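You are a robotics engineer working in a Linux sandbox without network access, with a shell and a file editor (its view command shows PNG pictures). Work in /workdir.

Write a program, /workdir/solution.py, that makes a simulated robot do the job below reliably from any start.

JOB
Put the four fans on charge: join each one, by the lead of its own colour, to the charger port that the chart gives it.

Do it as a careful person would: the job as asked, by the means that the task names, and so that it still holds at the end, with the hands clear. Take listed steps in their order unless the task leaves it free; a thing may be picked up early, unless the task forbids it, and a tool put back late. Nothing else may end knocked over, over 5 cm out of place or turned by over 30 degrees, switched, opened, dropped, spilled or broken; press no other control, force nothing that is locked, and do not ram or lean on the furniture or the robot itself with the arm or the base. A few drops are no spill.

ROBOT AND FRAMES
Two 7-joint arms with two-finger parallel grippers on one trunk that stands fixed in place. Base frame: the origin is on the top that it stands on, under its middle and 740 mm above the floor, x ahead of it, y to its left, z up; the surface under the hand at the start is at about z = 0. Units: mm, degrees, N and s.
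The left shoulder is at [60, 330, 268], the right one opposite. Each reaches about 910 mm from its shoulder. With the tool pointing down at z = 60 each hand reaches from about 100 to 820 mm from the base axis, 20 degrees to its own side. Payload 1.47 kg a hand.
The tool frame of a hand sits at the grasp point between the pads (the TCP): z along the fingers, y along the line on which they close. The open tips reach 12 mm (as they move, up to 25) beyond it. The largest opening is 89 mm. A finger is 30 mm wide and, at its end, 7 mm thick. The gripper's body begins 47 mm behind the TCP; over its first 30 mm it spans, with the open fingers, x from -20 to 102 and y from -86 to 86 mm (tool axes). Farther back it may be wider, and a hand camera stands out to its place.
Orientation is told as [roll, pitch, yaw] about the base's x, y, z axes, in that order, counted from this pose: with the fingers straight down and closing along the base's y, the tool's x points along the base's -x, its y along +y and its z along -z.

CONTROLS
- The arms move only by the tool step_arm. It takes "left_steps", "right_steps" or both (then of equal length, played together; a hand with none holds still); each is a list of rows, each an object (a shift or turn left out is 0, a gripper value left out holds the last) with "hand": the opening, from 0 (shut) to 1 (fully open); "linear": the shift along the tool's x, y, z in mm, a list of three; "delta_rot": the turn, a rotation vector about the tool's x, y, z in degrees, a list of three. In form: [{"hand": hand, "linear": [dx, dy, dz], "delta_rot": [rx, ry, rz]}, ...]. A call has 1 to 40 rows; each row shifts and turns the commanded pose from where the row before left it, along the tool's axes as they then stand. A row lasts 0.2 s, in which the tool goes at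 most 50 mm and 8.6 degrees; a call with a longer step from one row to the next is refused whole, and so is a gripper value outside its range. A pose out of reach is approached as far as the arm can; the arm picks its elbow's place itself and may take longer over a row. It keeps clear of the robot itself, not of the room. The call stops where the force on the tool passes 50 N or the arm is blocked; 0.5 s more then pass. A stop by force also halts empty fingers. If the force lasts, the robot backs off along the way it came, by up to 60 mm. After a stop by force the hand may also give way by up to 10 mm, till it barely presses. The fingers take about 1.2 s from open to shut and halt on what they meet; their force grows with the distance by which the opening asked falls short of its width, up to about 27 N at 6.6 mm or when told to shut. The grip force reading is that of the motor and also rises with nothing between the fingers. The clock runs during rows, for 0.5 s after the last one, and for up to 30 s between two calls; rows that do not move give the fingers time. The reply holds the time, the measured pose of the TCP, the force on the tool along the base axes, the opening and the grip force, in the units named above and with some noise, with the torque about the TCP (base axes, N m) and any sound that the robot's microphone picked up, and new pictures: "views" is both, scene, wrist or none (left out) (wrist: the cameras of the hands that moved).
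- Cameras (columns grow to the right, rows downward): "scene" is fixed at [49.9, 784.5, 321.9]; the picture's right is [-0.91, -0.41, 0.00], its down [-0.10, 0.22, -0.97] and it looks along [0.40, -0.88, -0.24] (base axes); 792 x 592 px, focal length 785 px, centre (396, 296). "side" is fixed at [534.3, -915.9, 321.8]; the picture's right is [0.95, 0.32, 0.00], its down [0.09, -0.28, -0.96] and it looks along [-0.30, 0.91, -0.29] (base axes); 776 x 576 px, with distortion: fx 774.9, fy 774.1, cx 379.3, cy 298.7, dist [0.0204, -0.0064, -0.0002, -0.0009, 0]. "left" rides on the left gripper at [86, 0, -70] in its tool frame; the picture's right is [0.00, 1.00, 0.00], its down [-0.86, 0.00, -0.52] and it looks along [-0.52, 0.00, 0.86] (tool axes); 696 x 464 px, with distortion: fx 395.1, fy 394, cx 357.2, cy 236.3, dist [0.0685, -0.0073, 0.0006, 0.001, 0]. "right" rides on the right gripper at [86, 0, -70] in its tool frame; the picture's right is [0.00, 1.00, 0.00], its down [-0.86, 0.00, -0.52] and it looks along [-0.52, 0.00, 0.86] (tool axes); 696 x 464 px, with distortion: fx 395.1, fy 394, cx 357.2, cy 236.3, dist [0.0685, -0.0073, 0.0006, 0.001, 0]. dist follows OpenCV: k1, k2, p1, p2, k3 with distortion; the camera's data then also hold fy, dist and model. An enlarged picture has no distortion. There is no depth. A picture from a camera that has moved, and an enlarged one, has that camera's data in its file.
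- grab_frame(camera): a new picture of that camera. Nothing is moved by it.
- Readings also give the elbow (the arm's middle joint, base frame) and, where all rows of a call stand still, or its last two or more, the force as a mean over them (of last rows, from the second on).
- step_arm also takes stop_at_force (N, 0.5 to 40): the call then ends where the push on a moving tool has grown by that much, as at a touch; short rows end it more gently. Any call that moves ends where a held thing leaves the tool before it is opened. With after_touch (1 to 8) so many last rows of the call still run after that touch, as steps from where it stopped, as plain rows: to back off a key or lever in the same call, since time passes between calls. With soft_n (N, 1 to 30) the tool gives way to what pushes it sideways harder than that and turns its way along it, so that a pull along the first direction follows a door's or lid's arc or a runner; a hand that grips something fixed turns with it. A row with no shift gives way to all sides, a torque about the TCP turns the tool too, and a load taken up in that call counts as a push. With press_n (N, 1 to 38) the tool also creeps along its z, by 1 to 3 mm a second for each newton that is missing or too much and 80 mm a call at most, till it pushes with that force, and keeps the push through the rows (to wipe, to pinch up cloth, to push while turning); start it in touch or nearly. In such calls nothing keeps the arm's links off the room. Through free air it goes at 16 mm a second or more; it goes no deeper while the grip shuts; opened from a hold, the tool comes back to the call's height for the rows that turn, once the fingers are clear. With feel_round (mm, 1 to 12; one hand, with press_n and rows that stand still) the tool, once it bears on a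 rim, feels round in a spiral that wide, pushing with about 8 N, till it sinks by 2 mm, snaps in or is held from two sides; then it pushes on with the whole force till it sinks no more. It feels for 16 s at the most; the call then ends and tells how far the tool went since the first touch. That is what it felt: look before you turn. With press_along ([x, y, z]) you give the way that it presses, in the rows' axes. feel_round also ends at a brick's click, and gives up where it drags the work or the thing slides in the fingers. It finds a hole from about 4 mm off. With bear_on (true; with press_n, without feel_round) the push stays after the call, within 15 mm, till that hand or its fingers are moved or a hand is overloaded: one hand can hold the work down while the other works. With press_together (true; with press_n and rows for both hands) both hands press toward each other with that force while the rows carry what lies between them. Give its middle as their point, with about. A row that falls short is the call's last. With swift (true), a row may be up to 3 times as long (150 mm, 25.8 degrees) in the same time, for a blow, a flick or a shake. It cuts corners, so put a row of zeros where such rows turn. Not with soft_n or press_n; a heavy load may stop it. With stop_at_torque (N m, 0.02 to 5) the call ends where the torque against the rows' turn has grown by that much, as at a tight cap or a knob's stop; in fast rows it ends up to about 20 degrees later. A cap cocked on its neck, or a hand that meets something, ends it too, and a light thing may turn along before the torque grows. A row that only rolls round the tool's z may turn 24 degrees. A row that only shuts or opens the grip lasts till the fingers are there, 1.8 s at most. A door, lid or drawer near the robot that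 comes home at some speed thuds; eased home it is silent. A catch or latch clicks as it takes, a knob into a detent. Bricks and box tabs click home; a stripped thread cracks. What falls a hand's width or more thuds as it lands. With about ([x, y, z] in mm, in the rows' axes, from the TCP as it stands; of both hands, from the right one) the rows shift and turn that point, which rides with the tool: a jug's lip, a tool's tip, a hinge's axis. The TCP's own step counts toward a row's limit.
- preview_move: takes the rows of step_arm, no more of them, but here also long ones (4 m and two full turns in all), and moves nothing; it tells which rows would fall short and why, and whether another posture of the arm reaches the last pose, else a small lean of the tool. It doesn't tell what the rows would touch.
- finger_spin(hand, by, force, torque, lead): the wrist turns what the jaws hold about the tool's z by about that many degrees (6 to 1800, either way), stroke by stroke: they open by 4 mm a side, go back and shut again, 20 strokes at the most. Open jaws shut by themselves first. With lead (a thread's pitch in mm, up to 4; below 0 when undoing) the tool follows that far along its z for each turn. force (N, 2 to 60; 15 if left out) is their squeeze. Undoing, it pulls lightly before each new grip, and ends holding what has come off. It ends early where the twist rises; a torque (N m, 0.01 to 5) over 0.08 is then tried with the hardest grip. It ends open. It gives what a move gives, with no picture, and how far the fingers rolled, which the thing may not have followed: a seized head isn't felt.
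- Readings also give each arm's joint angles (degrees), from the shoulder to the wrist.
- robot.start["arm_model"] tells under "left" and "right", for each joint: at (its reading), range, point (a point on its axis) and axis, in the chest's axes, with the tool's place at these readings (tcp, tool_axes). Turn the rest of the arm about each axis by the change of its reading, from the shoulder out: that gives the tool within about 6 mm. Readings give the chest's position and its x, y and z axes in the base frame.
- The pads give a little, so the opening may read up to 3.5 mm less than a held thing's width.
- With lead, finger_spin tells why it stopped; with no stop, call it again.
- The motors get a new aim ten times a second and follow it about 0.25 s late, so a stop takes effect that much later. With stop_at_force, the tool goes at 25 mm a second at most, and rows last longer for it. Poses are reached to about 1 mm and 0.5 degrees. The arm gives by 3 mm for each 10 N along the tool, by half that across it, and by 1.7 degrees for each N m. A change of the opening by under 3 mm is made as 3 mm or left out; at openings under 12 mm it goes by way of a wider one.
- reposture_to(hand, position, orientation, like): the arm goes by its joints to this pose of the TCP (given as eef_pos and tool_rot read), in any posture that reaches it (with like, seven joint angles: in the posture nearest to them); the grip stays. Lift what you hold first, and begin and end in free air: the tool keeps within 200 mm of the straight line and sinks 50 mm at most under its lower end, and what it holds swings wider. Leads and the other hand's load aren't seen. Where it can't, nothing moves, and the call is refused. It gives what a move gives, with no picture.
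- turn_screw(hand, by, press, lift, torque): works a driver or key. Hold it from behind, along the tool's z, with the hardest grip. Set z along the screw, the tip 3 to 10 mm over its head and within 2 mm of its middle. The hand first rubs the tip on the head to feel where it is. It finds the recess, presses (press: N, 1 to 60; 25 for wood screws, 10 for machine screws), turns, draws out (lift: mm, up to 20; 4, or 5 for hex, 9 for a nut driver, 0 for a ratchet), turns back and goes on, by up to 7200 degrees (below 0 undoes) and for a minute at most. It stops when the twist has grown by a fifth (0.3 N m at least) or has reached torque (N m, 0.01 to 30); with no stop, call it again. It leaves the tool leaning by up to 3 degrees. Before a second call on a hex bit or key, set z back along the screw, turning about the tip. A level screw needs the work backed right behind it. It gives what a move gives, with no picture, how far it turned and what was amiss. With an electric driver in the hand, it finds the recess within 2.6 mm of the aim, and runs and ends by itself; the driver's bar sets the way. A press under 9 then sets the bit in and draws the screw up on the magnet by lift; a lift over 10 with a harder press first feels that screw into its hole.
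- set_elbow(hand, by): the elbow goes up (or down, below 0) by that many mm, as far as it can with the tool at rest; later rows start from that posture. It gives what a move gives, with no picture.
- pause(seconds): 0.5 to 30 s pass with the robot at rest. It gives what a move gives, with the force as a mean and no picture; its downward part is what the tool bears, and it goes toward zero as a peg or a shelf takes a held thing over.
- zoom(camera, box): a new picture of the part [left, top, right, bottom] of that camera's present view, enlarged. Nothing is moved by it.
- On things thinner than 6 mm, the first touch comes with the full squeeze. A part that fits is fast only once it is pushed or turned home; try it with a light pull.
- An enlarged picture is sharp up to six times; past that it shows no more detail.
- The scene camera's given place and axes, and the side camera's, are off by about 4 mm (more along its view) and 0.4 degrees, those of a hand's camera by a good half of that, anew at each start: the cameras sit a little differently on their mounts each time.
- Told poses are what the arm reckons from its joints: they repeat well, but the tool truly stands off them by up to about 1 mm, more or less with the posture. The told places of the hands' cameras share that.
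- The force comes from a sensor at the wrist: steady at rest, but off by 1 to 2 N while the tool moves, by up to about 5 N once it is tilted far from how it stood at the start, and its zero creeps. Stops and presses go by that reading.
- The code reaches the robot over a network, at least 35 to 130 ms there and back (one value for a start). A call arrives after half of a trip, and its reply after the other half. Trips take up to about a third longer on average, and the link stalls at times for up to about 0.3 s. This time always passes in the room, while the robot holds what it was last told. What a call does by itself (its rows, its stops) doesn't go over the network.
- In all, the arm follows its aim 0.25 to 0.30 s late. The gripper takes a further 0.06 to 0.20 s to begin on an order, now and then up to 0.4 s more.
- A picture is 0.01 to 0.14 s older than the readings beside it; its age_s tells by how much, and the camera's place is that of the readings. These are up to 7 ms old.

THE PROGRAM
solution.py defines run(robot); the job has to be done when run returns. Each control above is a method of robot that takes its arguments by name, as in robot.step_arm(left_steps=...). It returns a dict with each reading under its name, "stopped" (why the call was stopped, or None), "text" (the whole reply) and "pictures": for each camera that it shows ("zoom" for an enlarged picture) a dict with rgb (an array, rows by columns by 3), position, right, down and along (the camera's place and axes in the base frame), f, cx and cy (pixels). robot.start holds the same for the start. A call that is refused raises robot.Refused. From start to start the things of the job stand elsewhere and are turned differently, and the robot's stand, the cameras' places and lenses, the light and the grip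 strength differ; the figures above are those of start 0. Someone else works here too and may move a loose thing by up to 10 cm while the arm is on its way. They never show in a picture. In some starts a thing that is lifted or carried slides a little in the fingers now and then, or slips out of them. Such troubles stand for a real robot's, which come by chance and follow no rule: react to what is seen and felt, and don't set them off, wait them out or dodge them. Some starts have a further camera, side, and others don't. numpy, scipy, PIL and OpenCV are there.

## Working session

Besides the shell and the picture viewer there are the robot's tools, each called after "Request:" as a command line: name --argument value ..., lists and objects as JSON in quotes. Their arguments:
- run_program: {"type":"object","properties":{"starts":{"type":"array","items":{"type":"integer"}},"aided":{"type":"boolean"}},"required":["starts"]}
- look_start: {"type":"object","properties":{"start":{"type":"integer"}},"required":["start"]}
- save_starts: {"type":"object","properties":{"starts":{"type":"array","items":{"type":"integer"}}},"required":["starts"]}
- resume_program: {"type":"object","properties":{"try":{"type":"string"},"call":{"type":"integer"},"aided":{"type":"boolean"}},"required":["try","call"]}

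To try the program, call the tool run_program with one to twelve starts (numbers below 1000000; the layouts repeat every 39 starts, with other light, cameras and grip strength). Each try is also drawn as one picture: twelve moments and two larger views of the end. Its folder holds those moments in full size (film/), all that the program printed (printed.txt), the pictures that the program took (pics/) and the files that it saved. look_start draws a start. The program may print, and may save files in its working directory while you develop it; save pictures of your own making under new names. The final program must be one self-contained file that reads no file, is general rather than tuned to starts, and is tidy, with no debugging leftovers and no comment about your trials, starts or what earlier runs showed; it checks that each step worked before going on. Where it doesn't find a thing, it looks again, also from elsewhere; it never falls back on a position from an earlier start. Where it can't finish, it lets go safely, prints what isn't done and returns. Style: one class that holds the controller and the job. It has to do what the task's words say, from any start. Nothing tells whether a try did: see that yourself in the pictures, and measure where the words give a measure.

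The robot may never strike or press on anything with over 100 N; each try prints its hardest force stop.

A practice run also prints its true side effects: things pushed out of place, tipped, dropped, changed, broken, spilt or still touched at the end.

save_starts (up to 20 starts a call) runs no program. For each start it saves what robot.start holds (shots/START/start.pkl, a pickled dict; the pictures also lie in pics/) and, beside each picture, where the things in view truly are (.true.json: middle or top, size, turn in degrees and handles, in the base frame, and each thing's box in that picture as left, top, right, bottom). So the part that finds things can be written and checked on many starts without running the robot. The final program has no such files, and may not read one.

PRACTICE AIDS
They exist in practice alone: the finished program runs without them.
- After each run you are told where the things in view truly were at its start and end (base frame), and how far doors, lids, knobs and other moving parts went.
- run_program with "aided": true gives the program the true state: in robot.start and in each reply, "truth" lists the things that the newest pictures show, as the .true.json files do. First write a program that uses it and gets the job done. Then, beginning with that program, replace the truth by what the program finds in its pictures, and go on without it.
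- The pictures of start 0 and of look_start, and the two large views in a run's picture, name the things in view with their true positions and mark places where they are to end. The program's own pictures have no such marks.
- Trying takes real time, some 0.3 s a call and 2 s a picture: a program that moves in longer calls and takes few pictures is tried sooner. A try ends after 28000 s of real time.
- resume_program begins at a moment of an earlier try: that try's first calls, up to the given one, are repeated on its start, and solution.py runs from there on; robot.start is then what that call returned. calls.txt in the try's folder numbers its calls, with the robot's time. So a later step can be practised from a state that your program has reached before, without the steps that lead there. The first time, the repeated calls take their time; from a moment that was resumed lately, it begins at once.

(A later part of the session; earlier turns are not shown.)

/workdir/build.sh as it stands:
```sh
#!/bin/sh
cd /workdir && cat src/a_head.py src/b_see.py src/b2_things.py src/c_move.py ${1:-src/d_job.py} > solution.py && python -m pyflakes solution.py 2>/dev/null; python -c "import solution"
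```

```bash
cd /workdir && cat src/b_see.py src/b2_things.py; ./build.sh
```

```text
# ---------------------------------------------------------------------------------------------
# Pictures

def as_view(picture):
    """A picture with its camera, as the robot tells it."""
    axes = frame(picture["right"], picture["along"])
    return Record(rgb=picture["rgb"].astype(np.float32) / 255, axes=axes,
                  place=np.array(picture["position"], float),
                  focal=np.array([picture["f"], picture.get("fy", picture["f"])]),
                  centre=np.array([picture["cx"], picture["cy"]]),
                  dist=np.array(picture.get("dist", np.zeros(5)), float))


def project(view, points):
    local = (points - view.place) @ view.axes
    depth = np.maximum(local[..., 2], 1.0)
    x, y = np.clip(local[..., 0] / depth, -1.8, 1.8), np.clip(local[..., 1] / depth, -1.8, 1.8)
    k1, k2, p1, p2, k3 = view.dist
    square = x * x + y * y
    gain = 1 + square * (k1 + square * (k2 + square * k3))
    bent = np.stack([x * gain + 2 * p1 * x * y + p2 * (square + 2 * x * x),
                     y * gain + p1 * (square + 2 * y * y) + 2 * p2 * x * y], -1)
    return bent * view.focal + view.centre


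def in_picture(view, pixels, border=0.0):
    size = np.array(view.rgb.shape[1::-1]) - 1
    return ((pixels >= border) & (pixels <= size - border)).all(-1)


def pixel_size(view, point):
    """How many mm a pixel covers at the point."""
    return max((point - view.place) @ view.axes[:, 2], 1.0) / view.focal[0]


def sample(image, pixels):
    """The image's values at a grid of pixels; zero outside."""
    pixels = pixels.astype(np.float32)
    return cv2.remap(image, pixels[..., 0], pixels[..., 1], cv2.INTER_LINEAR)


def grid(half, step):
    """The x of a grid's columns and the y of its rows, each as a grid."""
    return np.meshgrid(*(np.arange(-round(h / step), round(h / step) + 1) * step for h in half))


def rectify(view, middle, axes, half, step):
    """The view laid flat on a plane, and its points: columns run along the axes' x, rows along y."""
    xs, ys = grid(half, step)
    points = middle + xs[..., None] * axes[:, 0] + ys[..., None] * axes[:, 1]
    blur = max(0.5 * step / pixel_size(view, middle), 0.6)
    return sample(cv2.GaussianBlur(view.rgb, (0, 0), blur), project(view, points)), points


def at_height(view, point, height):
    """Where the line of sight through the point has this height."""
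    return view.place + (point - view.place) * (height - view.place[2]) / (point[2] - view.place[2])


def white_balance(images):
    """The gains that make the bright, nearly grey parts of the images grey."""
    pixels = np.concatenate([image.reshape(-1, 3) for image in images])
    top = pixels.max(1)
    grey = pixels[(top > 0.4) & (top < 0.97) & (pixels.min(1) > 0.8 * top)]
    return np.median(grey[:, 1:2] / grey, axis=0) if len(grey) > 500 else np.ones(3, np.float32)


def tint(rgb, colour):
    """How far each pixel leans to the colour; it is linear, so blurred edges keep their place."""
    return rgb @ np.float32(COLOURS[colour].weights)


def colour_mask(rgb, colour):
    hue, saturation, value = cv2.split(cv2.cvtColor(rgb, cv2.COLOR_RGB2HSV))
    low, high = COLOURS[colour].hue
    return ((hue - low) % 360 < high - low) & (saturation > COLOURS[colour].saturation) & (value > 0.15)


def white_mask(rgb):
    top = rgb.max(-1)
    grey = (rgb.min(-1) > 0.8 * top) & (top > 0.25)
    return grey & (top > 0.6 * np.percentile(top[grey], 90)) if grey.any() else grey


def disc(radius):
    size = 2 * int(round(radius)) + 1
    return cv2.getStructuringElement(cv2.MORPH_ELLIPSE, (size, size))


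def match_shape(mask, points, covers, reach, margin, headings):
    """The best place and heading of a flat shape on a rectified mask, and a score of at most 1.

    covers(x, y) tells the shape's footprint, which lies within the reach; around it, a band as
    wide as the margin has to be bare.
    """
    step = np.linalg.norm(points[0, 1] - points[0, 0])
    xs, ys = grid((reach + margin,) * 2, step)
    best = Record(score=-np.inf)
    for heading in headings:
        cos, sin = np.cos(heading), np.sin(heading)
        inside = covers(xs * cos + ys * sin, ys * cos - xs * sin)
        band = cv2.dilate(inside.astype(np.uint8), disc(margin / step)).astype(bool) & ~inside
        weights = (inside / inside.sum() - band / band.sum()).astype(np.float32)
        scores = cv2.filter2D(mask.astype(np.float32), -1, weights, borderType=cv2.BORDER_CONSTANT)
        at = np.unravel_index(scores.argmax(), scores.shape)
        if scores[at] > best.score:
            best = Record(score=float(scores[at]), place=points[at], heading=heading)
    return best


def edge_offsets(signal, pixels, normals, reach):
    """How far along its normal from each pixel the signal falls most steeply, and how steeply."""
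    steps = np.arange(-np.ceil(reach) - 2, np.ceil(reach) + 2.1, 0.5)
    profiles = sample(signal, pixels[:, None] + steps[:, None] * normals[:, None])
    fall = -gaussian_filter1d(profiles, 2.0, axis=1, order=1, mode="nearest")
    at = fall[:, 4:-4].argmax(1) + 4
    before, peak, after = (fall[np.arange(len(at)), at + i] for i in (-1, 0, 1))
    bend = np.minimum(before - 2 * peak + after, -1e-9)
    return steps[at] + 0.5 * np.clip(0.5 * (before - after) / bend, -0.5, 0.5), peak


def fit_outline(view, signal, outline, place, axes, spread, reaches):
    """Moves a rigid model until its outline lies where the signal falls, and tells its new pose.

    outline(eye) gives points of the outline as seen from the eye, each with a second point just
    beside it that has the model to its right; all in the model's frame. spread is how far the
    model may be off (three shifts, three turns) and the reaches (mm) narrow the search in turn.
    "support" is the share of the outline that has found an edge.
    """
    def pixels_of(local, change):
        return project(view, place + (change[:3] + local @ turn(change[3:]).T) @ axes.T)

    signal = cv2.GaussianBlur(signal, (0, 0), 0.7)
    spread, change = np.array(spread, float), np.zeros(6)
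    for reach in reaches:
        local, beside = outline(((view.place - place) @ axes - change[:3]) @ turn(change[3:]))
        size = pixel_size(view, place + local.mean(0) @ axes.T)
        pixels = pixels_of(local, change)
        normals = unit(pixels_of(beside, change) - pixels) @ [[0, -1], [1, 0]]
        offsets, strength = edge_offsets(signal, pixels, normals, max(reach / size, 1.5))
        seen = in_picture(view, pixels, 3) & (strength > max(0.2 * np.percentile(strength, 75), 0.002))
        targets, slack = pixels + offsets[:, None] * normals, max(reach / size / 4, 0.4)

        def errors(scaled):
            misses = ((pixels_of(local, scaled * spread) - targets) * normals).sum(1) / slack
            return np.concatenate([seen * np.sign(misses) * np.sqrt(np.log1p(misses ** 2)), scaled])

        solved = least_squares(errors, change / spread, method="lm")
        change = solved.x * spread
    support = (seen & (np.abs(solved.fun[:-6]) < 1.2)).mean()
    return Record(place=place + axes @ change[:3], axes=axes @ turn(change[3:]), support=support)


def along_segments(starts, ends, spacing):
    """Points along the segments, and for each a point a little farther on."""
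    points, beside = [], []
    for start, end in zip(starts, ends):
        count = max(int(np.linalg.norm(end - start) / spacing), 1)
        points.append(start + (np.arange(count)[:, None] + 0.5) / count * (end - start))
        beside.append(points[-1] + 0.2 * unit(end - start))
    return np.vstack(points), np.vstack(beside)


# ---------------------------------------------------------------------------------------------
# Finding the things

def fitted_lens(lens):
    """The hand's camera where it truly sits, told by the open fingers in its picture; or None."""
    edges = (np.concatenate([FINGER_EDGES, FINGER_EDGES[:, ::-1] * [1, -1, 1]]) - lens.place) @ lens.axes
    outline = along_segments(edges[:, 0], edges[:, 1], 1.0)
    fit = fit_outline(lens, -np.minimum(lens.rgb.max(-1), 0.5), lambda eye: outline, lens.place, lens.axes,
                      [2, 2, 4, 0.0015, 0.0015, 0.002], [7, 3, 1, 0.5])
    back = lens.axes @ fit.axes.T
    if fit.support < 0.75:
        return None
    return changed(lens, place=lens.place + back @ (lens.place - fit.place), axes=back @ lens.axes)


def find_slot(view, socket, reach):
    """The socket's slot within the reach of where it is expected, with its contrast.

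    A fan's slot is told by its lack of colour and the charger's by its darkness.
    """
    half = np.array(PLUGS[socket.kind].slot) / 2
    step = float(np.clip(pixel_size(view, socket.place) / 2, 0.06, 0.3))
    flat, points = rectify(view, socket.place, socket.axes, half + reach + 3, step)
    shade = flat.mean(-1) if socket.kind == "large" else np.maximum(tint(flat, socket.colour), 0)
    shade = shade / max(np.percentile(shade, 60), 0.03)

    def mean_over(size, shift=(0, 0)):
        blurred = cv2.blur(shade, tuple(2 * int(length / 2 / step) + 1 for length in size))
        return np.roll(blurred, (int(round(shift[1] / step)), int(round(shift[0] / step))), (0, 1))

    sides = [mean_over((1.5, 2 * half[1] - 2), (sign * (half[0] + 1), 0)) for sign in (1, -1)]
    sides += [mean_over((2 * half[0] - 1.5, 1.5), (0, sign * (half[1] + 1))) for sign in (1, -1)]
    contrast = np.min(sides, 0) - mean_over(2 * half - 1)
    contrast[np.linalg.norm(points - socket.place, axis=-1) > reach] = -1
    row, column = np.unravel_index(contrast.argmax(), contrast.shape)
    wide, tall = ((half + 1.5) / step).astype(int)
    patch = shade[row - tall:row + tall + 1, column - wide:column + wide + 1]
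    inset = int(2.7 / step)
    shift = [middle_of(patch[inset:-inset].mean(0)), middle_of(patch[:, inset:-inset].mean(1)), 0]
    down, across = np.gradient(cv2.GaussianBlur(patch, (0, 0), 0.25 / step))
    twist = np.angle(np.sum((across + 1j * down) ** 4 / (across ** 2 + down ** 2 + 1e-12))) / 4
    return Record(place=points[row, column] + step * socket.axes @ shift,
                  axes=socket.axes @ turn(UP * twist), contrast=float(contrast[row, column]))


def middle_of(profile):
    """How far from the profile's middle sample lies the point about which it is most symmetrical."""
    slope = np.gradient(profile)
    match = -np.convolve(slope, slope)
    centre, reach = len(profile) - 1, max(len(profile) // 4, 2)
    at = centre - reach + int(match[centre - reach:centre + reach + 1].argmax())
    before, peak, after = match[at - 1:at + 2]
    return (at - centre + np.clip(0.5 * (before - after) / min(before - 2 * peak + after, -1e-12), -1, 1)) / 2


def fan_covers(x, y):
    """A fan's footprint about its socket."""
    return (((x > -HANDLE_LENGTH) & (x < FAN_HEAD_OFFSET) & (np.abs(y) < HANDLE_HALF_WIDTH))
            | (np.hypot(x - FAN_HEAD_OFFSET, y) < FAN_HEAD_RADIUS))


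def seen_middle(view, height):
    """The point of this height in the middle of the view."""
    return at_height(view, view.place + view.axes[:, 2], height)


def find_fan(view, colour):
    """The socket of the fan of this colour, or None."""
    flat, points = rectify(view, seen_middle(view, FAN_TOP), np.eye(3), (360, 360), 3.0)
    reach = FAN_HEAD_OFFSET + FAN_HEAD_RADIUS
    rough = match_shape(colour_mask(flat, colour), points, fan_covers, reach, 15, np.radians(np.arange(0, 360, 10)))
    flat, points = rectify(view, rough.place, np.eye(3), (135, 135), 1.2)
    fan = match_shape(colour_mask(flat, colour), points, fan_covers, reach, 8,
                      rough.heading + np.radians(np.arange(-7, 8)))
    if fan.score < 0.75:
        return None
    socket = Record(kind="small", colour=colour, place=fan.place, axes=upright(fan.heading))
    slot = find_slot(view, socket, 10)
    return changed(socket, place=slot.place) if slot.contrast > 0.3 else socket


def find_ports(view):
    """The charger's sockets in the order of their numbers, or None.

    They are numbered from left to right as seen from the wider side of the row.
    """
    def covers(x, y):
        return (np.abs(x) < CHARGER_HALF[0]) & (np.abs(y) < CHARGER_HALF[1])

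    flat, points = rectify(view, seen_middle(view, CHARGER_TOP), np.eye(3), (360, 360), 3.0)
    box = match_shape(white_mask(flat), points, covers, np.hypot(*CHARGER_HALF), 18, np.radians(np.arange(0, 180, 4)))
    along = ((PORT_COUNT - 1) / 2 - np.arange(PORT_COUNT)) * PORT_PITCH
    for heading in (box.heading, box.heading + np.pi):
        axes = upright(heading)
        slots = [find_slot(view, Record(kind="large", place=box.place + axes @ [PORT_OFFSET, y, 0], axes=axes), 11)
                 for y in along]
        places = np.array([slot.place for slot in slots])
        good = np.array([slot.contrast > 0.08 for slot in slots])
        while good.sum() >= PORT_COUNT - 2:
            slope, middle = np.polyfit(along[good], places[good], 1)
            row = middle + along[:, None] * slope
            misses = np.linalg.norm(places - row, axis=1) * good
            if misses.max() < 1.0 and abs(np.linalg.norm(slope) - 1) < 0.03:
                axes = upright(heading_of(slope) - np.pi / 2)
                return [Record(kind="large", place=place, axes=axes) for place in row]
            good[misses.argmax()] = False
    return None


def chart_axes(heading):
    """The axes of a chart that leans back towards the heading: x to the right, y down its face."""
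    up = level(heading) * np.sin(CHART_LEAN) + UP * np.cos(CHART_LEAN)
    right = np.cross(level(heading), UP)
    return np.stack([right, -up, np.cross(up, right)], 1)


def read_digit(ink):
    """The digit that the mask is most like, and how well they agree."""
    def blurred(mask):
        return cv2.GaussianBlur(cv2.resize(np.float32(mask), (18, 30), interpolation=cv2.INTER_AREA), (0, 0), 1.2).ravel()

    likeness = {digit: np.corrcoef(blurred(ink), blurred([[c == "#" for c in row] for row in rows.split()]))[0, 1]
                for digit, rows in DIGITS.items()}
    digit = max(likeness, key=likeness.get)
    return digit, likeness[digit]


def last_glyph(view, middle, axes):
    """The mask of the last large glyph in a row of the chart and its height over the row's middle."""
    step = 0.6
    grey = rectify(view, middle + axes[:, 0] * 125, axes, (78, 26), step)[0].mean(-1)
    ink = grey < (np.percentile(grey, 8) + np.percentile(grey, 80)) / 2
    _, labels, stats, _ = cv2.connectedComponentsWithStats(ink.astype(np.uint8))
    glyphs = [(left, top, wide, tall, label) for label, (left, top, wide, tall, _) in enumerate(stats)
              if label and abs(tall * step - DIGIT_HEIGHT) < 5 and wide * step > 7 and 0 < top < len(ink) - tall]
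    if len(glyphs) < 2 or max(glyphs)[2] * step > 0.8 * DIGIT_HEIGHT or max(glyphs)[0] * step < 95:
        return None
    left, top, wide, tall, label = max(glyphs)
    return labels[top:top + tall, left:left + wide] == label, (len(ink) / 2 - top - tall / 2) * step


def read_chart(view, foot, heading):
    """The chart near this foot and heading: its true ones and each colour's port; or None."""
    def icon_covers(x, y):
        return (np.hypot(x, y) < 20) | ((x > 0) & (x < 63) & (np.abs(y) < 8))

    axes = chart_axes(heading)
    for _ in range(3):
        flat, points = rectify(view, foot - axes[:, 1] * CHART_LENGTH / 2, axes, (380, 260), 1.5)
        icons = {colour: match_shape(colour_mask(flat, colour), points, icon_covers, 65, 6, [0]) for colour in COLOURS}
        rows = dict(zip(sorted(icons, key=lambda colour: icons[colour].place[2]), CHART_ROWS))
        feet = np.array([at_height(view, icons[colour].place, row * np.cos(CHART_LEAN)) + axes[:, 1] * row
                         for colour, row in rows.items()])
        corner = np.median(feet, 0)
        foot = corner + axes[:, 0] * ICON_OFFSET
    if min(icon.score for icon in icons.values()) < 0.5 or np.abs(feet - corner).max() > 25:
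        return None
    middle = corner - axes[:, 1] * np.mean(CHART_ROWS)
    readings = []
    for heading in heading + np.radians(np.arange(-24, 25, 1.5)):
        axes = chart_axes(heading)
        foot = middle + axes @ [ICON_OFFSET, np.mean(CHART_ROWS), 0]
        glyphs = [last_glyph(view, foot - axes[:, 1] * row, axes) for row in rows.values()]
        if None not in glyphs:
            ports, likeness = zip(*(read_digit(ink) for ink, _ in glyphs))
            if min(likeness) > 0.6 and len(set(ports)) == len(ports):
                readings.append(Record(foot=foot, heading=heading, ports=dict(zip(rows, ports)),
                                       misfit=np.abs([rise for _, rise in glyphs]).sum()))
    return min(readings, key=lambda reading: reading.misfit, default=None)


def plug_outline(kind):
    """The function that gives the outline of a plug's body, less the part behind its boot."""
    half = np.array([BODY_LENGTH, PLUGS[kind].width, BODY_THICKNESS]) / 2 - BODY_ROUNDING
    middle = np.array([-BODY_LENGTH / 2, 0, 0])
    corners = middle + half * (2 * np.array(list(np.ndindex(2, 2, 2))) - 1)
    around = np.array([(0, np.cos(a), np.sin(a)) for a in np.radians(np.arange(0, 360, 15))])

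    def outline(eye):
        rims = np.vstack([corner + BODY_ROUNDING * around @ frame(corner - eye, [1, 0.01, 0.02]).T for corner in corners])
        sight = frame(middle - eye, [1, 0.01, 0.02])
        flat = (rims - eye) @ sight
        hull = rims[ConvexHull(flat[:, 1:] / flat[:, :1]).vertices]
        points, beside = along_segments(hull, np.roll(hull, -1, 0), 0.8)
        clear = (points[:, 0] > BODY_ROUNDING - BODY_LENGTH) | (np.abs(points @ sight[:, 1]) > 4.3)
        return points[clear], beside[clear]

    return outline


def fit_plug(view, colour, guess, spread, reaches):
    """The plug's pose from its outline, starting at the guess."""
    fit = fit_outline(view, tint(view.rgb, colour), plug_outline(guess.kind), guess.place, guess.axes, spread, reaches)
    return changed(guess, **vars(fit))


def plug_covers(x, y):
    """The footprint of a plug of middling width with its boot, about the middle of its body."""
    behind = -BODY_LENGTH / 2 - x
    return (((np.abs(x) < BODY_LENGTH / 2) & (np.abs(y) < 7.5))
            | ((behind >= 0) & (behind < BOOT_LENGTH + 6) & (np.abs(y) < 3.3 - behind / 10)))


def find_plugs(view, colour, middle, half, floor=0.0):
    """The plugs of this colour that lie on the floor's height within the half sizes of the middle."""
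    height = floor + BODY_THICKNESS * 0.75
    flat, points = rectify(view, np.append(middle[:2], height), np.eye(3), half, 1.0)
    mask = cv2.morphologyEx(colour_mask(flat, colour).astype(np.uint8), cv2.MORPH_CLOSE, disc(1))
    _, _, stats, centres = cv2.connectedComponentsWithStats(cv2.morphologyEx(mask, cv2.MORPH_OPEN, disc(3)))
    found = []
    for area, (column, row) in zip(stats[1:, cv2.CC_STAT_AREA], centres[1:].astype(int)):
        if not 70 < area < 1400:
            continue
        near = np.s_[max(row - 45, 0):row + 46, max(column - 45, 0):column + 46]
        own = mask[near] & (np.linalg.norm(points[near] - points[row, column], axis=-1) < 34)
        shape = match_shape(own, points[near], plug_covers, 30, 5, np.radians(np.arange(0, 360, 8)))
        if shape.score < 0.4:
            continue
        fits = []
        for kind, plug in PLUGS.items():
            for roll, rise in ((0, BODY_THICKNESS / 2), (np.pi / 2, plug.width / 2)):
                axes = upright(shape.heading) @ turn([roll, 0, 0])
                place = at_height(view, shape.place, floor + rise) + axes[:, 0] * BODY_LENGTH / 2
                guess = Record(kind=kind, colour=colour, place=place, axes=axes, flat=not roll)
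                spread = [3, 3, 0.1, 0.005, 0.005, 0.1] if guess.flat else [3, 0.1, 3, 0.005, 0.1, 0.005]
                if guess.flat or pixel_size(view, place) < 0.7:
                    fits.append(fit_plug(view, colour, guess, spread, [3, 1.6, 1.0]))
        best = max(fits, key=lambda fit: fit.support + 0.1 * fit.flat)
        best.all = np.array([f.support for f in fits])  # DEBUG
        ends = project(view, best.place - np.outer([0, BODY_LENGTH], best.axes[:, 0]))
        if (best.support > 0.5 and in_picture(view, ends, 6 / pixel_size(view, best.place)).all()
                and all(np.linalg.norm(best.place - other.place) > 8 for other in found)):
            found.append(best)
    return found
```

Request:
run_program --starts '[0,2,6,16]'

```text
start 0: the program ran to its end; ended at 566 s after 331 calls; force stops 0; side effects: none; picture: runs/009_start0/film.png
truly, at the start (base frame, mm): pink charging lead middle [272.0, 248.0, 2.0]; large pink plug middle [161.0, 266.0, 5.0], turned -117.0 degrees; small pink plug middle [140.0, 223.0, 5.0], turned -117.0 degrees; teal charging lead middle [300.0, 158.0, 2.0]; large teal plug middle [219.0, 134.0, 5.0], turned -124.0 degrees; small teal plug middle [193.0, 94.0, 5.0], turned -124.0 degrees; yellow charging lead middle [344.0, -215.0, 18.0]; large yellow plug middle [217.0, -244.0, 5.0], turned -64.0 degrees; small yellow plug middle [239.0, -287.0, 5.0], turned -64.0 degrees; blue charging lead middle [473.0, -387.0, 2.0]; large blue plug middle [342.0, -408.0, 5.0], turned -71.0 degrees; small blue plug middle [359.0, -453.0, 5.0], turned -71.0 degrees; blue hand fan middle [442.0, -209.0, 31.0], turned -90.0 degrees; yellow hand fan middle [442.0, -103.0, 31.0], turned -90.0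 degrees; pink hand fan middle [442.0, 109.0, 31.0], turned -90.0 degrees; teal hand fan middle [442.0, 3.0, 31.0], turned -90.0 degrees
truly, at the end (base frame, mm): pink charging lead middle [266.0, 77.0, 26.0]; large pink plug middle [272.0, 3.0, 45.0], turned 90.0 degrees; small pink plug middle [133.0, 213.0, 7.0], turned 133.0 degrees; teal charging lead middle [318.0, 54.0, 30.0]; large teal plug middle [272.0, 40.0, 45.0], turned 90.0 degrees; small teal plug middle [189.0, 95.0, 5.0], turned -137.0 degrees; yellow charging lead middle [408.0, -183.0, 48.0]; large yellow plug middle [305.0, -340.0, 5.0], turned -74.0 degrees; small yellow plug middle [433.0, -104.0, 62.0], turned 93.0 degrees; blue charging lead middle [394.0, -80.0, 60.0]; large blue plug middle [272.0, -68.0, 45.0], turned 89.0 degrees; small blue plug middle [431.0, -208.0, 58.0], turned -88.0 degrees; blue hand fan middle [440.0, -209.0, 31.0], turned -90.0 degrees
('pink', 'small') it had been moved
('pink', 'small') it had been moved
('yellow', 'small') it did not snap in
('yellow', 'small') it did not snap in
('teal', 'small') no hand can take it where it lies
('teal', 'small') no hand can take it where it lies
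5 seated

start 2: the program ran to its end; ended at 891 s after 582 calls; force stops 0; side effects: cr yellow lead c is still touched; picture: runs/009_start2/film.png
truly, at the start (base frame, mm): pink charging lead middle [281.0, 445.0, 2.0]; large pink plug middle [152.0, 417.0, 5.0], turned -67.0 degrees; small pink plug middle [171.0, 373.0, 5.0], turned -67.0 degrees; teal charging lead middle [267.0, 325.0, 2.0]; large teal plug middle [146.0, 270.0, 5.0], turned -55.0 degrees; small teal plug middle [175.0, 231.0, 5.0], turned -55.0 degrees; yellow charging lead middle [239.0, -70.0, 14.0]; large yellow plug middle [123.0, -127.0, 5.0], turned -54.0 degrees; small yellow plug middle [152.0, -165.0, 5.0], turned -54.0 degrees; blue charging lead middle [492.0, -275.0, 2.0]; large blue plug middle [364.0, -237.0, 5.0], turned -96.0 degrees; small blue plug middle [361.0, -285.0, 5.0], turned -96.0 degrees; pink hand fan middle [442.0, 209.0, 31.0], turned -90.0 degrees; teal hand fan middle [442.0, 103.0, 31.0], turned -90.0 degrees; blue hand fan middle [442.0, -109.0, 31.0], turned -90.0 degrees; yellow hand fan middle [442.0, -3.0, 31.0], turned -90.0 degrees
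truly, at the end (base frame, mm): pink charging lead middle [281.0, 445.0, 2.0]; large pink plug middle [152.0, 417.0, 5.0], turned -67.0 degrees; small pink plug middle [171.0, 373.0, 5.0], turned -67.0 degrees; teal charging lead middle [351.0, 217.0, 35.0]; large teal plug middle [151.0, 261.0, 5.0], turned -106.0 degrees; small teal plug middle [432.0, 103.0, 58.0], turned -90.0 degrees; yellow charging lead middle [389.0, -410.0, 155.0]; large yellow plug middle [356.0, -291.0, 5.0], turned 51.0 degrees; small yellow plug middle [311.0, -440.0, 304.0], turned -90.0 degrees; blue charging lead middle [363.0, -47.0, 48.0]; large blue plug middle [272.0, 33.0, 45.0], turned 90.0 degrees; small blue plug middle [427.0, -175.0, 14.0], turned 121.0 degrees; pink hand fan middle [442.0, 209.0, 31.0], turned -90.0 degrees
('teal', 'large') no hand can take it where it lies
('teal', 'large') no hand can take it where it lies
('pink', 'large') it had been moved
('pink', 'large') it had been moved
('blue', 'small') it did not snap in
('blue', 'small') it did not snap in
('pink', 'small') it had been moved
('pink', 'small') it had been moved
('yellow', 'small') its socket could not be reached
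('yellow', 'small') it was not found
3 seated

start 6: the program ran to its end; ended at 648 s after 365 calls; force stops 0; side effects: cr teal lead c is still touched; picture: runs/009_start6/film.png
truly, at the start (base frame, mm): pink charging lead middle [301.0, 536.0, 2.0]; large pink plug middle [178.0, 486.0, 5.0], turned -57.0 degrees; small pink plug middle [205.0, 446.0, 5.0], turned -57.0 degrees; teal charging lead middle [384.0, 307.0, 2.0]; large teal plug middle [255.0, 340.0, 5.0], turned -94.0 degrees; small teal plug middle [253.0, 292.0, 5.0], turned -94.0 degrees; yellow charging lead middle [304.0, -313.0, 3.0]; large yellow plug middle [192.0, -241.0, 5.0], turned -108.0 degrees; small yellow plug middle [176.0, -287.0, 5.0], turned -110.0 degrees; blue charging lead middle [304.0, -320.0, 3.0]; large blue plug middle [178.0, -346.0, 5.0], turned -78.0 degrees; small blue plug middle [190.0, -389.0, 5.0], turned -73.0 degrees; blue hand fan middle [442.0, -109.0, 31.0], turned -90.0 degrees; yellow hand fan middle [442.0, -3.0, 31.0], turned -90.0 degrees; pink hand fan middle [442.0, 209.0, 31.0], turned -90.0 degrees; teal hand fan middle [442.0, 103.0, 31.0], turned -90.0 degrees
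truly, at the end (base frame, mm): pink charging lead middle [301.0, 536.0, 2.0]; large pink plug middle [178.0, 486.0, 5.0], turned -57.0 degrees; small pink plug middle [205.0, 446.0, 5.0], turned -57.0 degrees; teal charging lead middle [324.0, 288.0, 190.0]; large teal plug middle [273.0, 140.0, 45.0], turned 90.0 degrees; small teal plug middle [308.0, 439.0, 302.0], turned -90.0 degrees; yellow charging lead middle [353.0, -20.0, 45.0]; large yellow plug middle [207.0, -27.0, 14.0], turned -10.0 degrees; small yellow plug middle [433.0, -3.0, 58.0], turned 90.0 degrees; blue charging lead middle [277.0, -247.0, 2.0]; large blue plug middle [181.0, -334.0, 5.0], turned -42.0 degrees; small blue plug middle [201.0, -349.0, 5.0], turned -29.0 degrees; pink hand fan middle [442.0, 209.0, 31.0], turned -90.0 degrees
('yellow', 'large') it did not snap in
('yellow', 'large') no hand can take it where it lies
('pink', 'large') it had been moved
('pink', 'large') it had been moved
('blue', 'large') it was not found
('blue', 'large') it was not found
('blue', 'small') something lay under the fingers
('blue', 'small') something lay under the fingers
('pink', 'small') it had been moved
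('pink', 'small') it had been moved
('teal', 'small') its socket could not be reached
('teal', 'small') it was not found
2 seated

start 16: the program ran to its end; ended at 414 s after 240 calls; force stops 1, the hardest at 50 N; side effects: none; picture: runs/009_start16/film.png
truly, at the start (base frame, mm): pink charging lead middle [327.0, 310.0, 2.0]; large pink plug middle [224.0, 393.0, 5.0], turned -118.0 degrees; small pink plug middle [202.0, 350.0, 5.0], turned -118.0 degrees; teal charging lead middle [275.0, 216.0, 2.0]; large teal plug middle [171.0, 282.0, 5.0], turned -128.0 degrees; small teal plug middle [143.0, 244.0, 5.0], turned -128.0 degrees; yellow charging lead middle [92.0, -207.0, 2.0]; large yellow plug middle [-38.0, -182.0, 5.0], turned -55.0 degrees; small yellow plug middle [-9.0, -221.0, 5.0], turned -55.0 degrees; blue charging lead middle [347.0, -484.0, 2.0]; large blue plug middle [236.0, -410.0, 5.0], turned -113.0 degrees; small blue plug middle [219.0, -455.0, 5.0], turned -113.0 degrees; port chart middle [515.0, -28.0, 133.0], turned -91.0 degrees; pink hand fan middle [292.0, 109.0, 31.0], turned -90.0 degrees; teal hand fan middle [292.0, 3.0, 31.0], turned -90.0 degrees; blue hand fan middle [292.0, -209.0, 31.0], turned -90.0 degrees
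truly, at the end (base frame, mm): pink charging lead middle [327.0, 310.0, 2.0]; large pink plug middle [224.0, 393.0, 5.0], turned -118.0 degrees; small pink plug middle [202.0, 350.0, 5.0], turned -119.0 degrees; teal charging lead middle [330.0, 359.0, 21.0]; large teal plug middle [261.0, 325.0, 9.0], turned 50.0 degrees; small teal plug middle [221.0, 262.0, 7.0], turned -134.0 degrees; yellow charging lead middle [119.0, -133.0, 30.0]; large yellow plug middle [122.0, -140.0, 45.0], turned 90.0 degrees; small yellow plug middle [-11.0, -219.0, 5.0], turned -41.0 degrees; blue charging lead middle [347.0, -484.0, 2.0]; large blue plug middle [236.0, -410.0, 5.0], turned -113.0 degrees; small blue plug middle [219.0, -455.0, 5.0], turned -113.0 degrees; blue hand fan middle [292.0, -209.0, 31.0], turned -90.0 degrees; pink hand fan middle [292.0, 109.0, 31.0], turned -90.0 degrees
('teal', 'large') its socket could not be reached
('teal', 'large') it was not found
('pink', 'large') it had been moved
('pink', 'large') it had been moved
('blue', 'large') it had been moved
('blue', 'large') it had been moved
('blue', 'small') it had been moved
('blue', 'small') it had been moved
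('pink', 'small') it had been moved
('pink', 'small') it had been moved
('yellow', 'small') no hand can take it where it lies
('yellow', 'small') no hand can take it where it lies
('teal', 'small') it had been moved
('teal', 'small') it had been moved
1 seated
```

```bash
cd /workdir && grep -v "^      pic\|^      at" runs/009_start0/log.txt | cut -c1-220
```

```text
mount left [ 0.7  -1.19  0.29] [0.02 0.13 0.06] [1.01 1.   1.03]
mount right [ 1.38  0.68 -6.44] [ 0.07 -0.03 -0.31] [1.   1.   0.99]
survey 450 90 [269.5   40.89  30.  ] {'pink': array([429.83, 109.55,  42.2 ]), 'teal': array([429.49,   3.33,  42.2 ]), 'yellow': array([ 429.31, -102.55,   42.2 ]), 'blue': None}
survey 450 -90 [269.5   40.89  30.  ] {'pink': array([429.83, 109.55,  42.2 ]), 'teal': array([429.49,   3.33,  42.2 ]), 'yellow': array([ 429.31, -102.55,   42.2 ]), 'blue': array([ 429.09, -206.7 ,   42.2 ])}
chart namespace(foot=array([560.22, -29.65,   0.  ]), heading=np.float64(0.008726646259971648), ports={'blue': 4, 'yellow': 6, 'teal': 1, 'pink': 2}, misfit=np.float64(2.4))
== ('yellow', 'large') 21 29.3 7.28
   seen yellow small [ 222.12 -294.27    4.5 ] -154.14 [0.56 1.  ]
   seen yellow large [ 201.23 -250.81    4.5 ] -154.42 [0.98 0.58]
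   seen blue small [ 342.38 -459.09    4.49] -160.47 [0.62 1.  ]
   seen blue large [ 326.43 -413.58    4.5 ] -160.64 [1.   0.63]
   options 18
   plan right 40.0 1.28 [109.  38. -83. 140.  25.  92. 152.] [ 67.   4. -41. 128.  18.  87.  18.]
   close large True [ 203.45 -250.36    4.5 ] -154.32 [1.   0.33 0.58 0.47]
   over [-0.1   0.82  4.94] [-0.5  0.3  0.1]
      # 33 step_arm [] stopped in row 9 (right hand): the force on the tool changed by as much as was asked; the commanded pose now lies on the row's line, as far along as t
   touch [-0.3  -0.38 -0.96] [-0.2  0.6  0.4]
   up [-0.2  -0.28  0.04] [-0.2  0.5 -0.2]
   shut [-0.2  -0.28 -0.06] [-0.2  0.6 -0.2] 16.8
   expect [-0.22 -0.11  0.41]
   held [-0.41 -0.27 -0.61] [-0.14  0.4   0.02] 0.72 16.8
   tight [-0.46 -0.29 -0.03] [-0.   -0.04 -0.15] 0.71
   held [-0.32 -0.3  -1.21] [0.03 2.14 0.04] 0.72 16.8
   tight [-0.44 -0.32 -0.03] [-0.   -0.03 -0.12] 0.7
   refused right [ 87.  16. -65. 131.  20.  93.  81.] it found no way there; nothing moved
   slot [ 270.81 -138.97   30.  ] -0.25 0.84
   slot [ 270.24 -139.14   30.  ] -0.09 0.63
   socket 1.0 [ 271.29 -139.07   30.49]
   held [-1.41  0.42 -0.49] [-0.21 -0.18 -0.86] 0.75 17.1
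   tight [-1.46  0.45 -0.03] [-0.   -0.04 -0.5 ] 0.7
   over [ 0.39  0.51 12.6 ] [ 0.13 -0.16  0.09] [-0.3  0.3 -0.3]
      # 48 step_arm ['heard: snap'] stopped in row 21 (right hand): the force on the tool changed by as much as was asked; the commanded pose now lies on the row's line, as far along as 
   pushed [0.69 0.11 0.  ] [-0.16 -0.26 -0.14] [0.5 1.2 1. ] True
   eased [0.39 0.11 0.2 ] [ 2.  -0.9  0.8]
== ('teal', 'large') 53 79.0 13.03
   seen pink large [145.18 272.71   4.51] 152.4 [1.   0.57]
   seen teal large [204.05 141.67   4.47] 146.31 [0.92 0.73]
   options 24
   plan left 40.0 1.37 [112.  49. -76. 123.  35. 103. 154.] [ 72.  15. -38. 117.  29.  89.  22.]
   close large True [206.66 143.6    4.48] 145.71 [1.   0.54 0.64 0.54]
   over [0.   0.05 5.26] [ 0.3 -0.1  0.2]
      # 65 step_arm [] stopped in row 9 (left hand): the force on the tool changed by as much as was asked; the commanded pose now lies on the row's line, as far along as th
   touch [ 0.4  -0.05 -1.04] [0.  0.  0.7]
   up [ 0.5  -0.25  0.16] [ 0.  -0.2  0. ]
   shut [ 0.5  -0.25  0.26] [-0.2 -0.4  0.1] 17.1
   expect [ 0.56  0.04 -0.1 ]
   held [ 0.54 -1.16  0.49] [ 0.15 -7.86 -0.43] 0.84 17.1
   tight [ 0.33 -1.14 -0.02] [ 0.01 -0.02 -0.01] 0.79
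   held [ 0.83 -1.06 -0.05] [ 0.09 -8.44 -0.5 ] 0.88 16.8
   tight [ 0.58 -1.03 -0.06] [ 0.   -0.07  0.13] 0.79
   slot [273.39  38.72  30.  ] -0.34 0.85
   slot [273.58  38.93  30.  ] -0.29 0.69
   socket 1.0 [273.26  38.83  29.86]
   held [ 0.53 -1.15  2.47] [-0.06 -9.19 -0.15] 0.67 17.1
   tight [ 0.54 -1.2   0.03] [-0.    0.04 -0.15] 0.67
   over [ 0.63 -0.03 12.79] [ 0.14 -0.04 -0.21] [ 0.4  0.4 -0.7]
      # 80 step_arm ['heard: snap'] None
   pushed [ 0.53 -0.43 -1.11] [-0.01 -0.74  0.33] [-0.8  2.1 16. ] True
   eased [ 0.23 -0.33 -1.01] [0.  0.7 8.5]
== ('pink', 'large') 85 130.8 22.57
   seen pink small [123.71 230.19   4.52] 152.29 [0.57 0.92]
   seen pink large [146.01 273.01   4.53] 150.84 [0.84 0.57]
   seen teal small [176.18 104.39   4.48] 135.76 [0.51 0.67]
   options 48
   plan left 35.0 1.22 [121.  33. -87. 149.  21.  91. 155.] [ 73.  14. -34. 115.  29.  84.  27.]
   close large True [147.88 273.84   4.54] 152.7 [1.   0.21 0.58 0.42]
   over [ 0.7  -0.48  4.93] [ 0.2 -0.1 -0.1]
      # 97 step_arm [] stopped in row 9 (left hand): the force on the tool changed by as much as was asked; the commanded pose now lies on the row's line, as far along as th
   touch [ 0.5  -0.28 -1.07] [ 0.4 -0.5  0.4]
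   up [ 0.1  -0.28  0.33] [ 0.4 -0.4 -0.1]
   shut [ 0.1  -0.18  0.43] [ 0.3 -0.5  0.5] 16.8
   expect [ 0.13 -0.34 -0.35]
   held [ 0.72 -0.84 -1.29] [-0.3  -1.89 -0.53] 0.72 16.8
   tight [ 0.24 -0.81 -0.02] [-0.01 -0.01 -0.5 ] 0.66
   held [ 0.4  -0.66 -1.22] [ 0.15 -0.17 -0.04] 0.63 16.8
   tight [ 0.04 -0.67 -0.02] [ 0.01 -0.02  0.06] 0.64
   slot [273.11   3.23  30.  ] 2.09 0.61
   slot [273.4    2.79  30.  ] -0.4 0.74
   socket 1.0 [272.98   3.01  29.81]
   held [ 0.32 -1.04  1.15] [-0.11 -3.79  0.14] 0.6 17.1
   tight [ 0.44 -1.02  0.01] [-0.    0.01  0.05] 0.59
   over [-0.19  0.4  13.37] [ 0.03 -0.11  0.38] [ 0.1 -0.3  0.1]
      # 113 step_arm ['heard: snap'] stopped in row 22 (left hand): the force on the tool changed by as much as was asked; the commanded pose now lies on the row's line, as far along as t
   pushed [-0.39 -0.4  -0.13] [ 0.28 -0.11 -0.11] [-2.2  0.   3.3] True
   eased [-0.39 -0.4  -0.13] [-2.2  0.1  3.3]
== ('blue', 'large') 118 185.9 35.02
   seen yellow small [ 224.76 -297.99    4.49] -132.56 [0.6  0.97]
   seen blue small [ 343.68 -458.89    4.51] -161.99 [0.45 0.83]
   seen blue large [ 328.22 -414.63    4.52] -159.08 [0.74 0.6 ]
   options 24
   plan right 35.0 0.86 [ 47.  34. -51. 118.   0.  89. 148.] [ 66.   6. -31. 124.  22.  82.  25.]
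   close large True [ 328.22 -412.63    4.52] -160.48 [1.   0.44 0.58 0.47]
   over [ 0.38 -0.16  4.96] [-0.2  0.1  0. ]
      # 131 step_arm [] stopped in row 9 (right hand): the force on the tool changed by as much as was asked; the commanded pose now lies on the row's line, as far along as t
   touch [-0.62 -0.66 -0.94] [-0.5  0.4  0.4]
   up [-0.62 -0.76  0.16] [-0.4  0.3 -0.1]
   shut [-0.62 -0.56  0.16] [-0.5  0.2 -0.1] 16.8
   expect [-0.77 -0.22  0.1 ]
   held [ 0.07 -0.27 -1.45] [-0.14 -2.89 -0.15] 0.74 16.8
   tight [-0.53 -0.31 -0.02] [-0.01 -0.02 -0.68] 0.76
   held [-0.17 -0.02 -1.71] [-0.22 -4.42 -0.11] 0.72 16.8
   tight [-0.91 -0.04 -0.03] [-0.02 -0.03 -0.45] 0.71
   slot [270.9  -66.85  30.  ] -0.82 0.81
   slot [270.19 -67.07  30.  ] -0.15 0.7
   socket 1.0 [271.51 -66.98  30.7 ]
   held [-4.18  0.28  3.73] [ 1.18 27.02  1.06] 0.63 17.1
   tight [-1.48  0.61 -0.02] [ 0.01 -0.02 -0.36] 0.59
   over [ 0.23  0.33 12.62] [-0.16 -0.08 -0.31] [-0.2  0.2 -0.2]
      # 146 step_arm ['heard: snap'] stopped in row 21 (right hand): the force on the tool changed by as much as was asked; the commanded pose now lies on the row's line, as far along as 
   pushed [ 0.93 -0.17 -0.08] [ 0.14 -0.28 -0.31] [-0.5 -0.3  1. ] True
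   eased [ 0.73 -0.17  0.12] [-0.8 -3.5  2.1]
== ('blue', 'small') 151 232.8 42.76
   seen yellow small [ 224.78 -297.99    4.5 ] -132.39 [0.6  0.97]
   seen blue small [ 331.04 -335.77    4.5 ] -88.96 [0.5  0.94]
   options 11
   plan left 45.0 3.57 [100.  44. -42. 100. 102.  35. -98.] [ 91.  30. -28. 101. -44.  43. -80.]
   close small True [ 331.7  -337.06    4.51] -88.84 [0.53 0.54 1.   0.54]
   over [-0.78 -0.31  6.1 ] [ 0.3 -0.1 -0.2]
      # 165 step_arm [] stopped in row 11 (left hand): the force on the tool changed by as much as was asked; the commanded pose now lies on the row's line, as far along as t
   touch [ 0.52  0.29 -1.1 ] [0.1 0.  0.9]
   up [-0.18  0.29  0.6 ] [ 0.3 -0.4  0.1]
   shut [0.22 0.49 0.7 ] [ 0.2 -0.4  0.1] 13.2
   expect [ 0.61 -0.25 -0.44]
   held [ 0.6  -0.18 -1.28] [ 0.11 -0.88  1.08] 0.76 13.2
   tight [ 0.42 -0.29 -0.02] [ 0.01 -0.02  0.78] 0.71
   held [ 0.41  0.01 -1.34] [ 0.08 -1.42  0.95] 0.75 13.2
   tight [ 0.2  -0.07 -0.02] [ 0.   -0.02  0.72] 0.72
   slot [ 430.89 -208.5    42.2 ] -0.11 0.94
   slot [ 430.05 -208.73   42.2 ] -0.08 0.83
   socket -1.0 [ 431.54 -208.62   41.61]
   held [ 0.09  0.26 -2.09] [ 0.01 -1.88  0.5 ] 0.63 13.2
   tight [-0.2   0.26 -0.03] [-0.   -0.03 -0.34] 0.52
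   over [ 0.08 -0.26 12.71] [-0.02  0.33 -0.25] [ 0.1 -0.1  0. ]
   pushed [ 0.28 -1.36  2.11] [ 0.27 -0.97 -0.23] [-3.2  4.3 16.1] False
      # 185 step_arm ['heard: snap'] stopped in row 5 (left hand): it sank and bears again, or is held from two sides; the commanded pose is now the measured one
   felt [-2.32 -1.26 -1.89] [-0.4  0.3  1. ] True ['the left tool went since the first touch: [-1.8, -1.7, -8.0]', 'heard: snap', 'stopped in row 5 (left hand): it sank and bears again, or is held from two sides; the com
   eased [-2.22 -1.36 -1.89] [-0.2  0.4  0.5]
== ('pink', 'small') 190 287.8 49.08
   seen teal small [176.89 105.98   4.48] 131.69 [0.51 0.86]
   seen teal small [176.6  106.1    4.49] 133.12 [0.51 0.93]
   seen pink small [119.67 220.73   4.48] 135.76 [0.43 0.76]
   options 48
   plan left 35.0 1.45 [ 144.  -46.  -95.  145.  -24.   93. -140.] [101. -38. -59. 152. -82.  54. -81.]
   close large False [123.34 224.71   8.47] 132.84 [0.47 1.   0.5  1.  ]
SETBACK ('pink', 'small') it had been moved
== ('pink', 'small') 209 331.4 71.66
   seen teal small [177.64 106.6    4.48] 131.97 [0.51 0.91]
   seen teal small [177.42 107.17   4.49] 132.64 [0.26 0.94]
   seen pink small [119.64 220.4    4.48] 136.3 [0.44 0.74]
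   options 48
   plan left 35.0 1.45 [ 143.  -47.  -95.  145.  -24.   93. -140.] [103. -40. -60. 152. -83.  56. -81.]
   close large False [123.21 224.8    8.46] 133.08 [0.47 1.   0.5  1.  ]
SETBACK ('pink', 'small') it had been moved
== ('yellow', 'small') 227 367.1 87.06
   seen yellow small [ 225.42 -298.22    4.51] -131.61 [0.41 1.  ]
   options 36
   plan right 35.0 1.25 [103.  22. -70. 141.   1.  84. 156.] [ 53.  33. -39.  90.  27. 100.   8.]
   close small True [ 226.07 -296.5     4.49] -131.79 [0.53 0.44 1.   0.36]
   over [-0.29 -0.17  4.89] [-0.5  0.3 -0.1]
      # 240 step_arm [] stopped in row 9 (right hand): the force on the tool changed by as much as was asked; the commanded pose now lies on the row's line, as far along as t
   touch [-0.29  0.03 -1.01] [-0.5  0.3  0.3]
   up [-0.19 -0.27  0.59] [-0.5  0.2 -0.2]
   shut [-0.19 -0.27  0.49] [-0.5  0.1 -0.2] 13.2
   expect [-0.25 -0.08 -0.19]
   held [ 0.46 -0.31 -2.14] [-0.15 -3.87 -0.1 ] 0.8 13.2
   tight [-0.38 -0.33 -0.02] [-0.01 -0.03 -0.63] 0.7
   held [ 0.99 -0.5  -2.82] [-0.12 -1.8  -0.28] 0.78 13.2
   tight [ 0.08 -0.49 -0.03] [-0.01 -0.04 -0.64] 0.71
   refused right [ 52.  32. -37.  90.  26.  99.   8.] it found no way there; nothing moved
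   refused right [ 52.  32. -37.  90.  26.  99.   8.] it found no way there; nothing moved
   slot [ 430.95 -102.03   42.2 ] -0.05 0.95
   slot [431.36 -94.44  42.2 ] -44.09 0.1
   socket 1.0 [434.4  -98.34  44.7 ]
   held [ 0.08  0.55 -2.76] [ 0.02  0.29 -0.42] 0.64 12.9
   tight [-0.68  0.51 -0.04] [ 0.01 -0.04 -0.09] 0.6
   over [-0.16 -0.03 12.91] [-0.13  0.04 -0.17] [-0.5 -0.3  0.1]
      # 255 step_arm [] stopped in row 18 (right hand): the force on the tool changed by as much as was asked; the commanded pose now lies on the row's line, as far along as 
   pushed [ 1.04 -0.03  4.81] [-0.22 -0.36 -0.01] [-0.7  0.1  0.8] False
   felt [ 1.24 -0.63  3.41] [ 1.5 -3.   6.4] False ['the right tool went since the first touch: [1.3, -0.7, -1.3]']
   eased [1.04 0.17 3.31] [ 1.3 -1.3  3.9]
SETBACK ('yellow', 'small') it did not snap in
== ('yellow', 'small') 264 437.8 96.92
   seen teal small [178.39 104.98   4.48] 132.22 [0.32 0.83]
      # 275 reposture_to ['heard: pop'] None
   seen yellow large [ 275.61 -340.28    4.51] 84.54 [1.   0.57]
      # 283 reposture_to ['heard: thud'] None
   seen teal small [176.59 105.43   4.49] 133.25 [0.51 0.86]
   seen yellow large [ 294.59 -346.72    4.48] -162.32 [1.   0.61]
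   seen yellow small [ 260.24 -288.35    4.48] 139.34 [0.47 0.93]
   options 24
   plan right 35.0 1.28 [  83.  -54.  -99.  139.  -18.   84. -125.] [104. -38. -60. 152. -82.  54. -81.]
   close small True [ 261.16 -286.58    4.49] 139.87 [0.53 0.48 1.   0.58]
   over [ 0.38 -0.29  5.48] [-0.5  0.  -0.1]
      # 293 step_arm [] stopped in row 9 (right hand): the force on the tool changed by as much as was asked; the commanded pose now lies on the row's line, as far along as t
   touch [ 0.58 -0.19 -0.82] [0.1 0.1 0.5]
   up [0.58 0.01 0.58] [-0.5  0.1  0.1]
   shut [0.48 0.11 0.68] [-0.5  0.3 -0.1] 12.9
   expect [ 0.38  0.29 -0.19]
   held [ 1.09  0.85 -2.97] [-0.21 -2.67 -0.29] 0.79 12.9
   tight [ 0.07  0.81 -0.02] [ 0.02 -0.03  0.97] 0.69
   held [ 0.86  0.58 -2.59] [-0.09 -2.34 -0.14] 0.74 12.9
   tight [-0.02  0.57 -0.03] [-0.01 -0.03 -0.67] 0.72
   slot [ 433.32 -102.86   42.2 ] -0.06 0.9
   slot [ 433.51 -103.74   42.2 ] 5.43 0.82
   socket -1.0 [ 433.04 -103.29   42.47]
   held [ 0.48  0.13 -2.84] [-0.08 -1.66 -0.9 ] 0.68 12.9
   tight [-0.47  0.16 -0.02] [ 0.   -0.02  0.16] 0.56
   over [-0.47 -0.09 13.23] [ 0.15  0.22 -0.06] [0.1 0.  0.1]
      # 309 step_arm [] stopped in row 17 (right hand): the force on the tool changed by as much as was asked; the commanded pose now lies on the row's line, as far along as 
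   pushed [0.23 0.61 3.93] [ 0.03 -0.58  0.18] [-0.2  0.   0.5] False
   felt [-0.57 -0.59  1.23] [3.9 5.1 6.2] False ['the right tool went since the first touch: [-0.3, -2.0, -3.8]']
   eased [-0.77 -0.59  1.33] [4.6 5.4 5.5]
SETBACK ('yellow', 'small') it did not snap in
== ('teal', 'small') 318 541.5 127.26
   seen pink small [118.53 226.09   4.49] 133.5 [0.49 0.55]
   seen teal small [176.68 106.87   4.49] 132.96 [0.56 1.  ]
   options 0
SETBACK ('teal', 'small') no hand can take it where it lies
== ('teal', 'small') 323 547.9 134.16
   seen pink small [118.46 226.1    4.49] 133.3 [0.49 0.55]
   seen teal small [176.46 106.9    4.49] 133.16 [0.32 1.  ]
   options 0
SETBACK ('teal', 'small') no hand can take it where it lies
```

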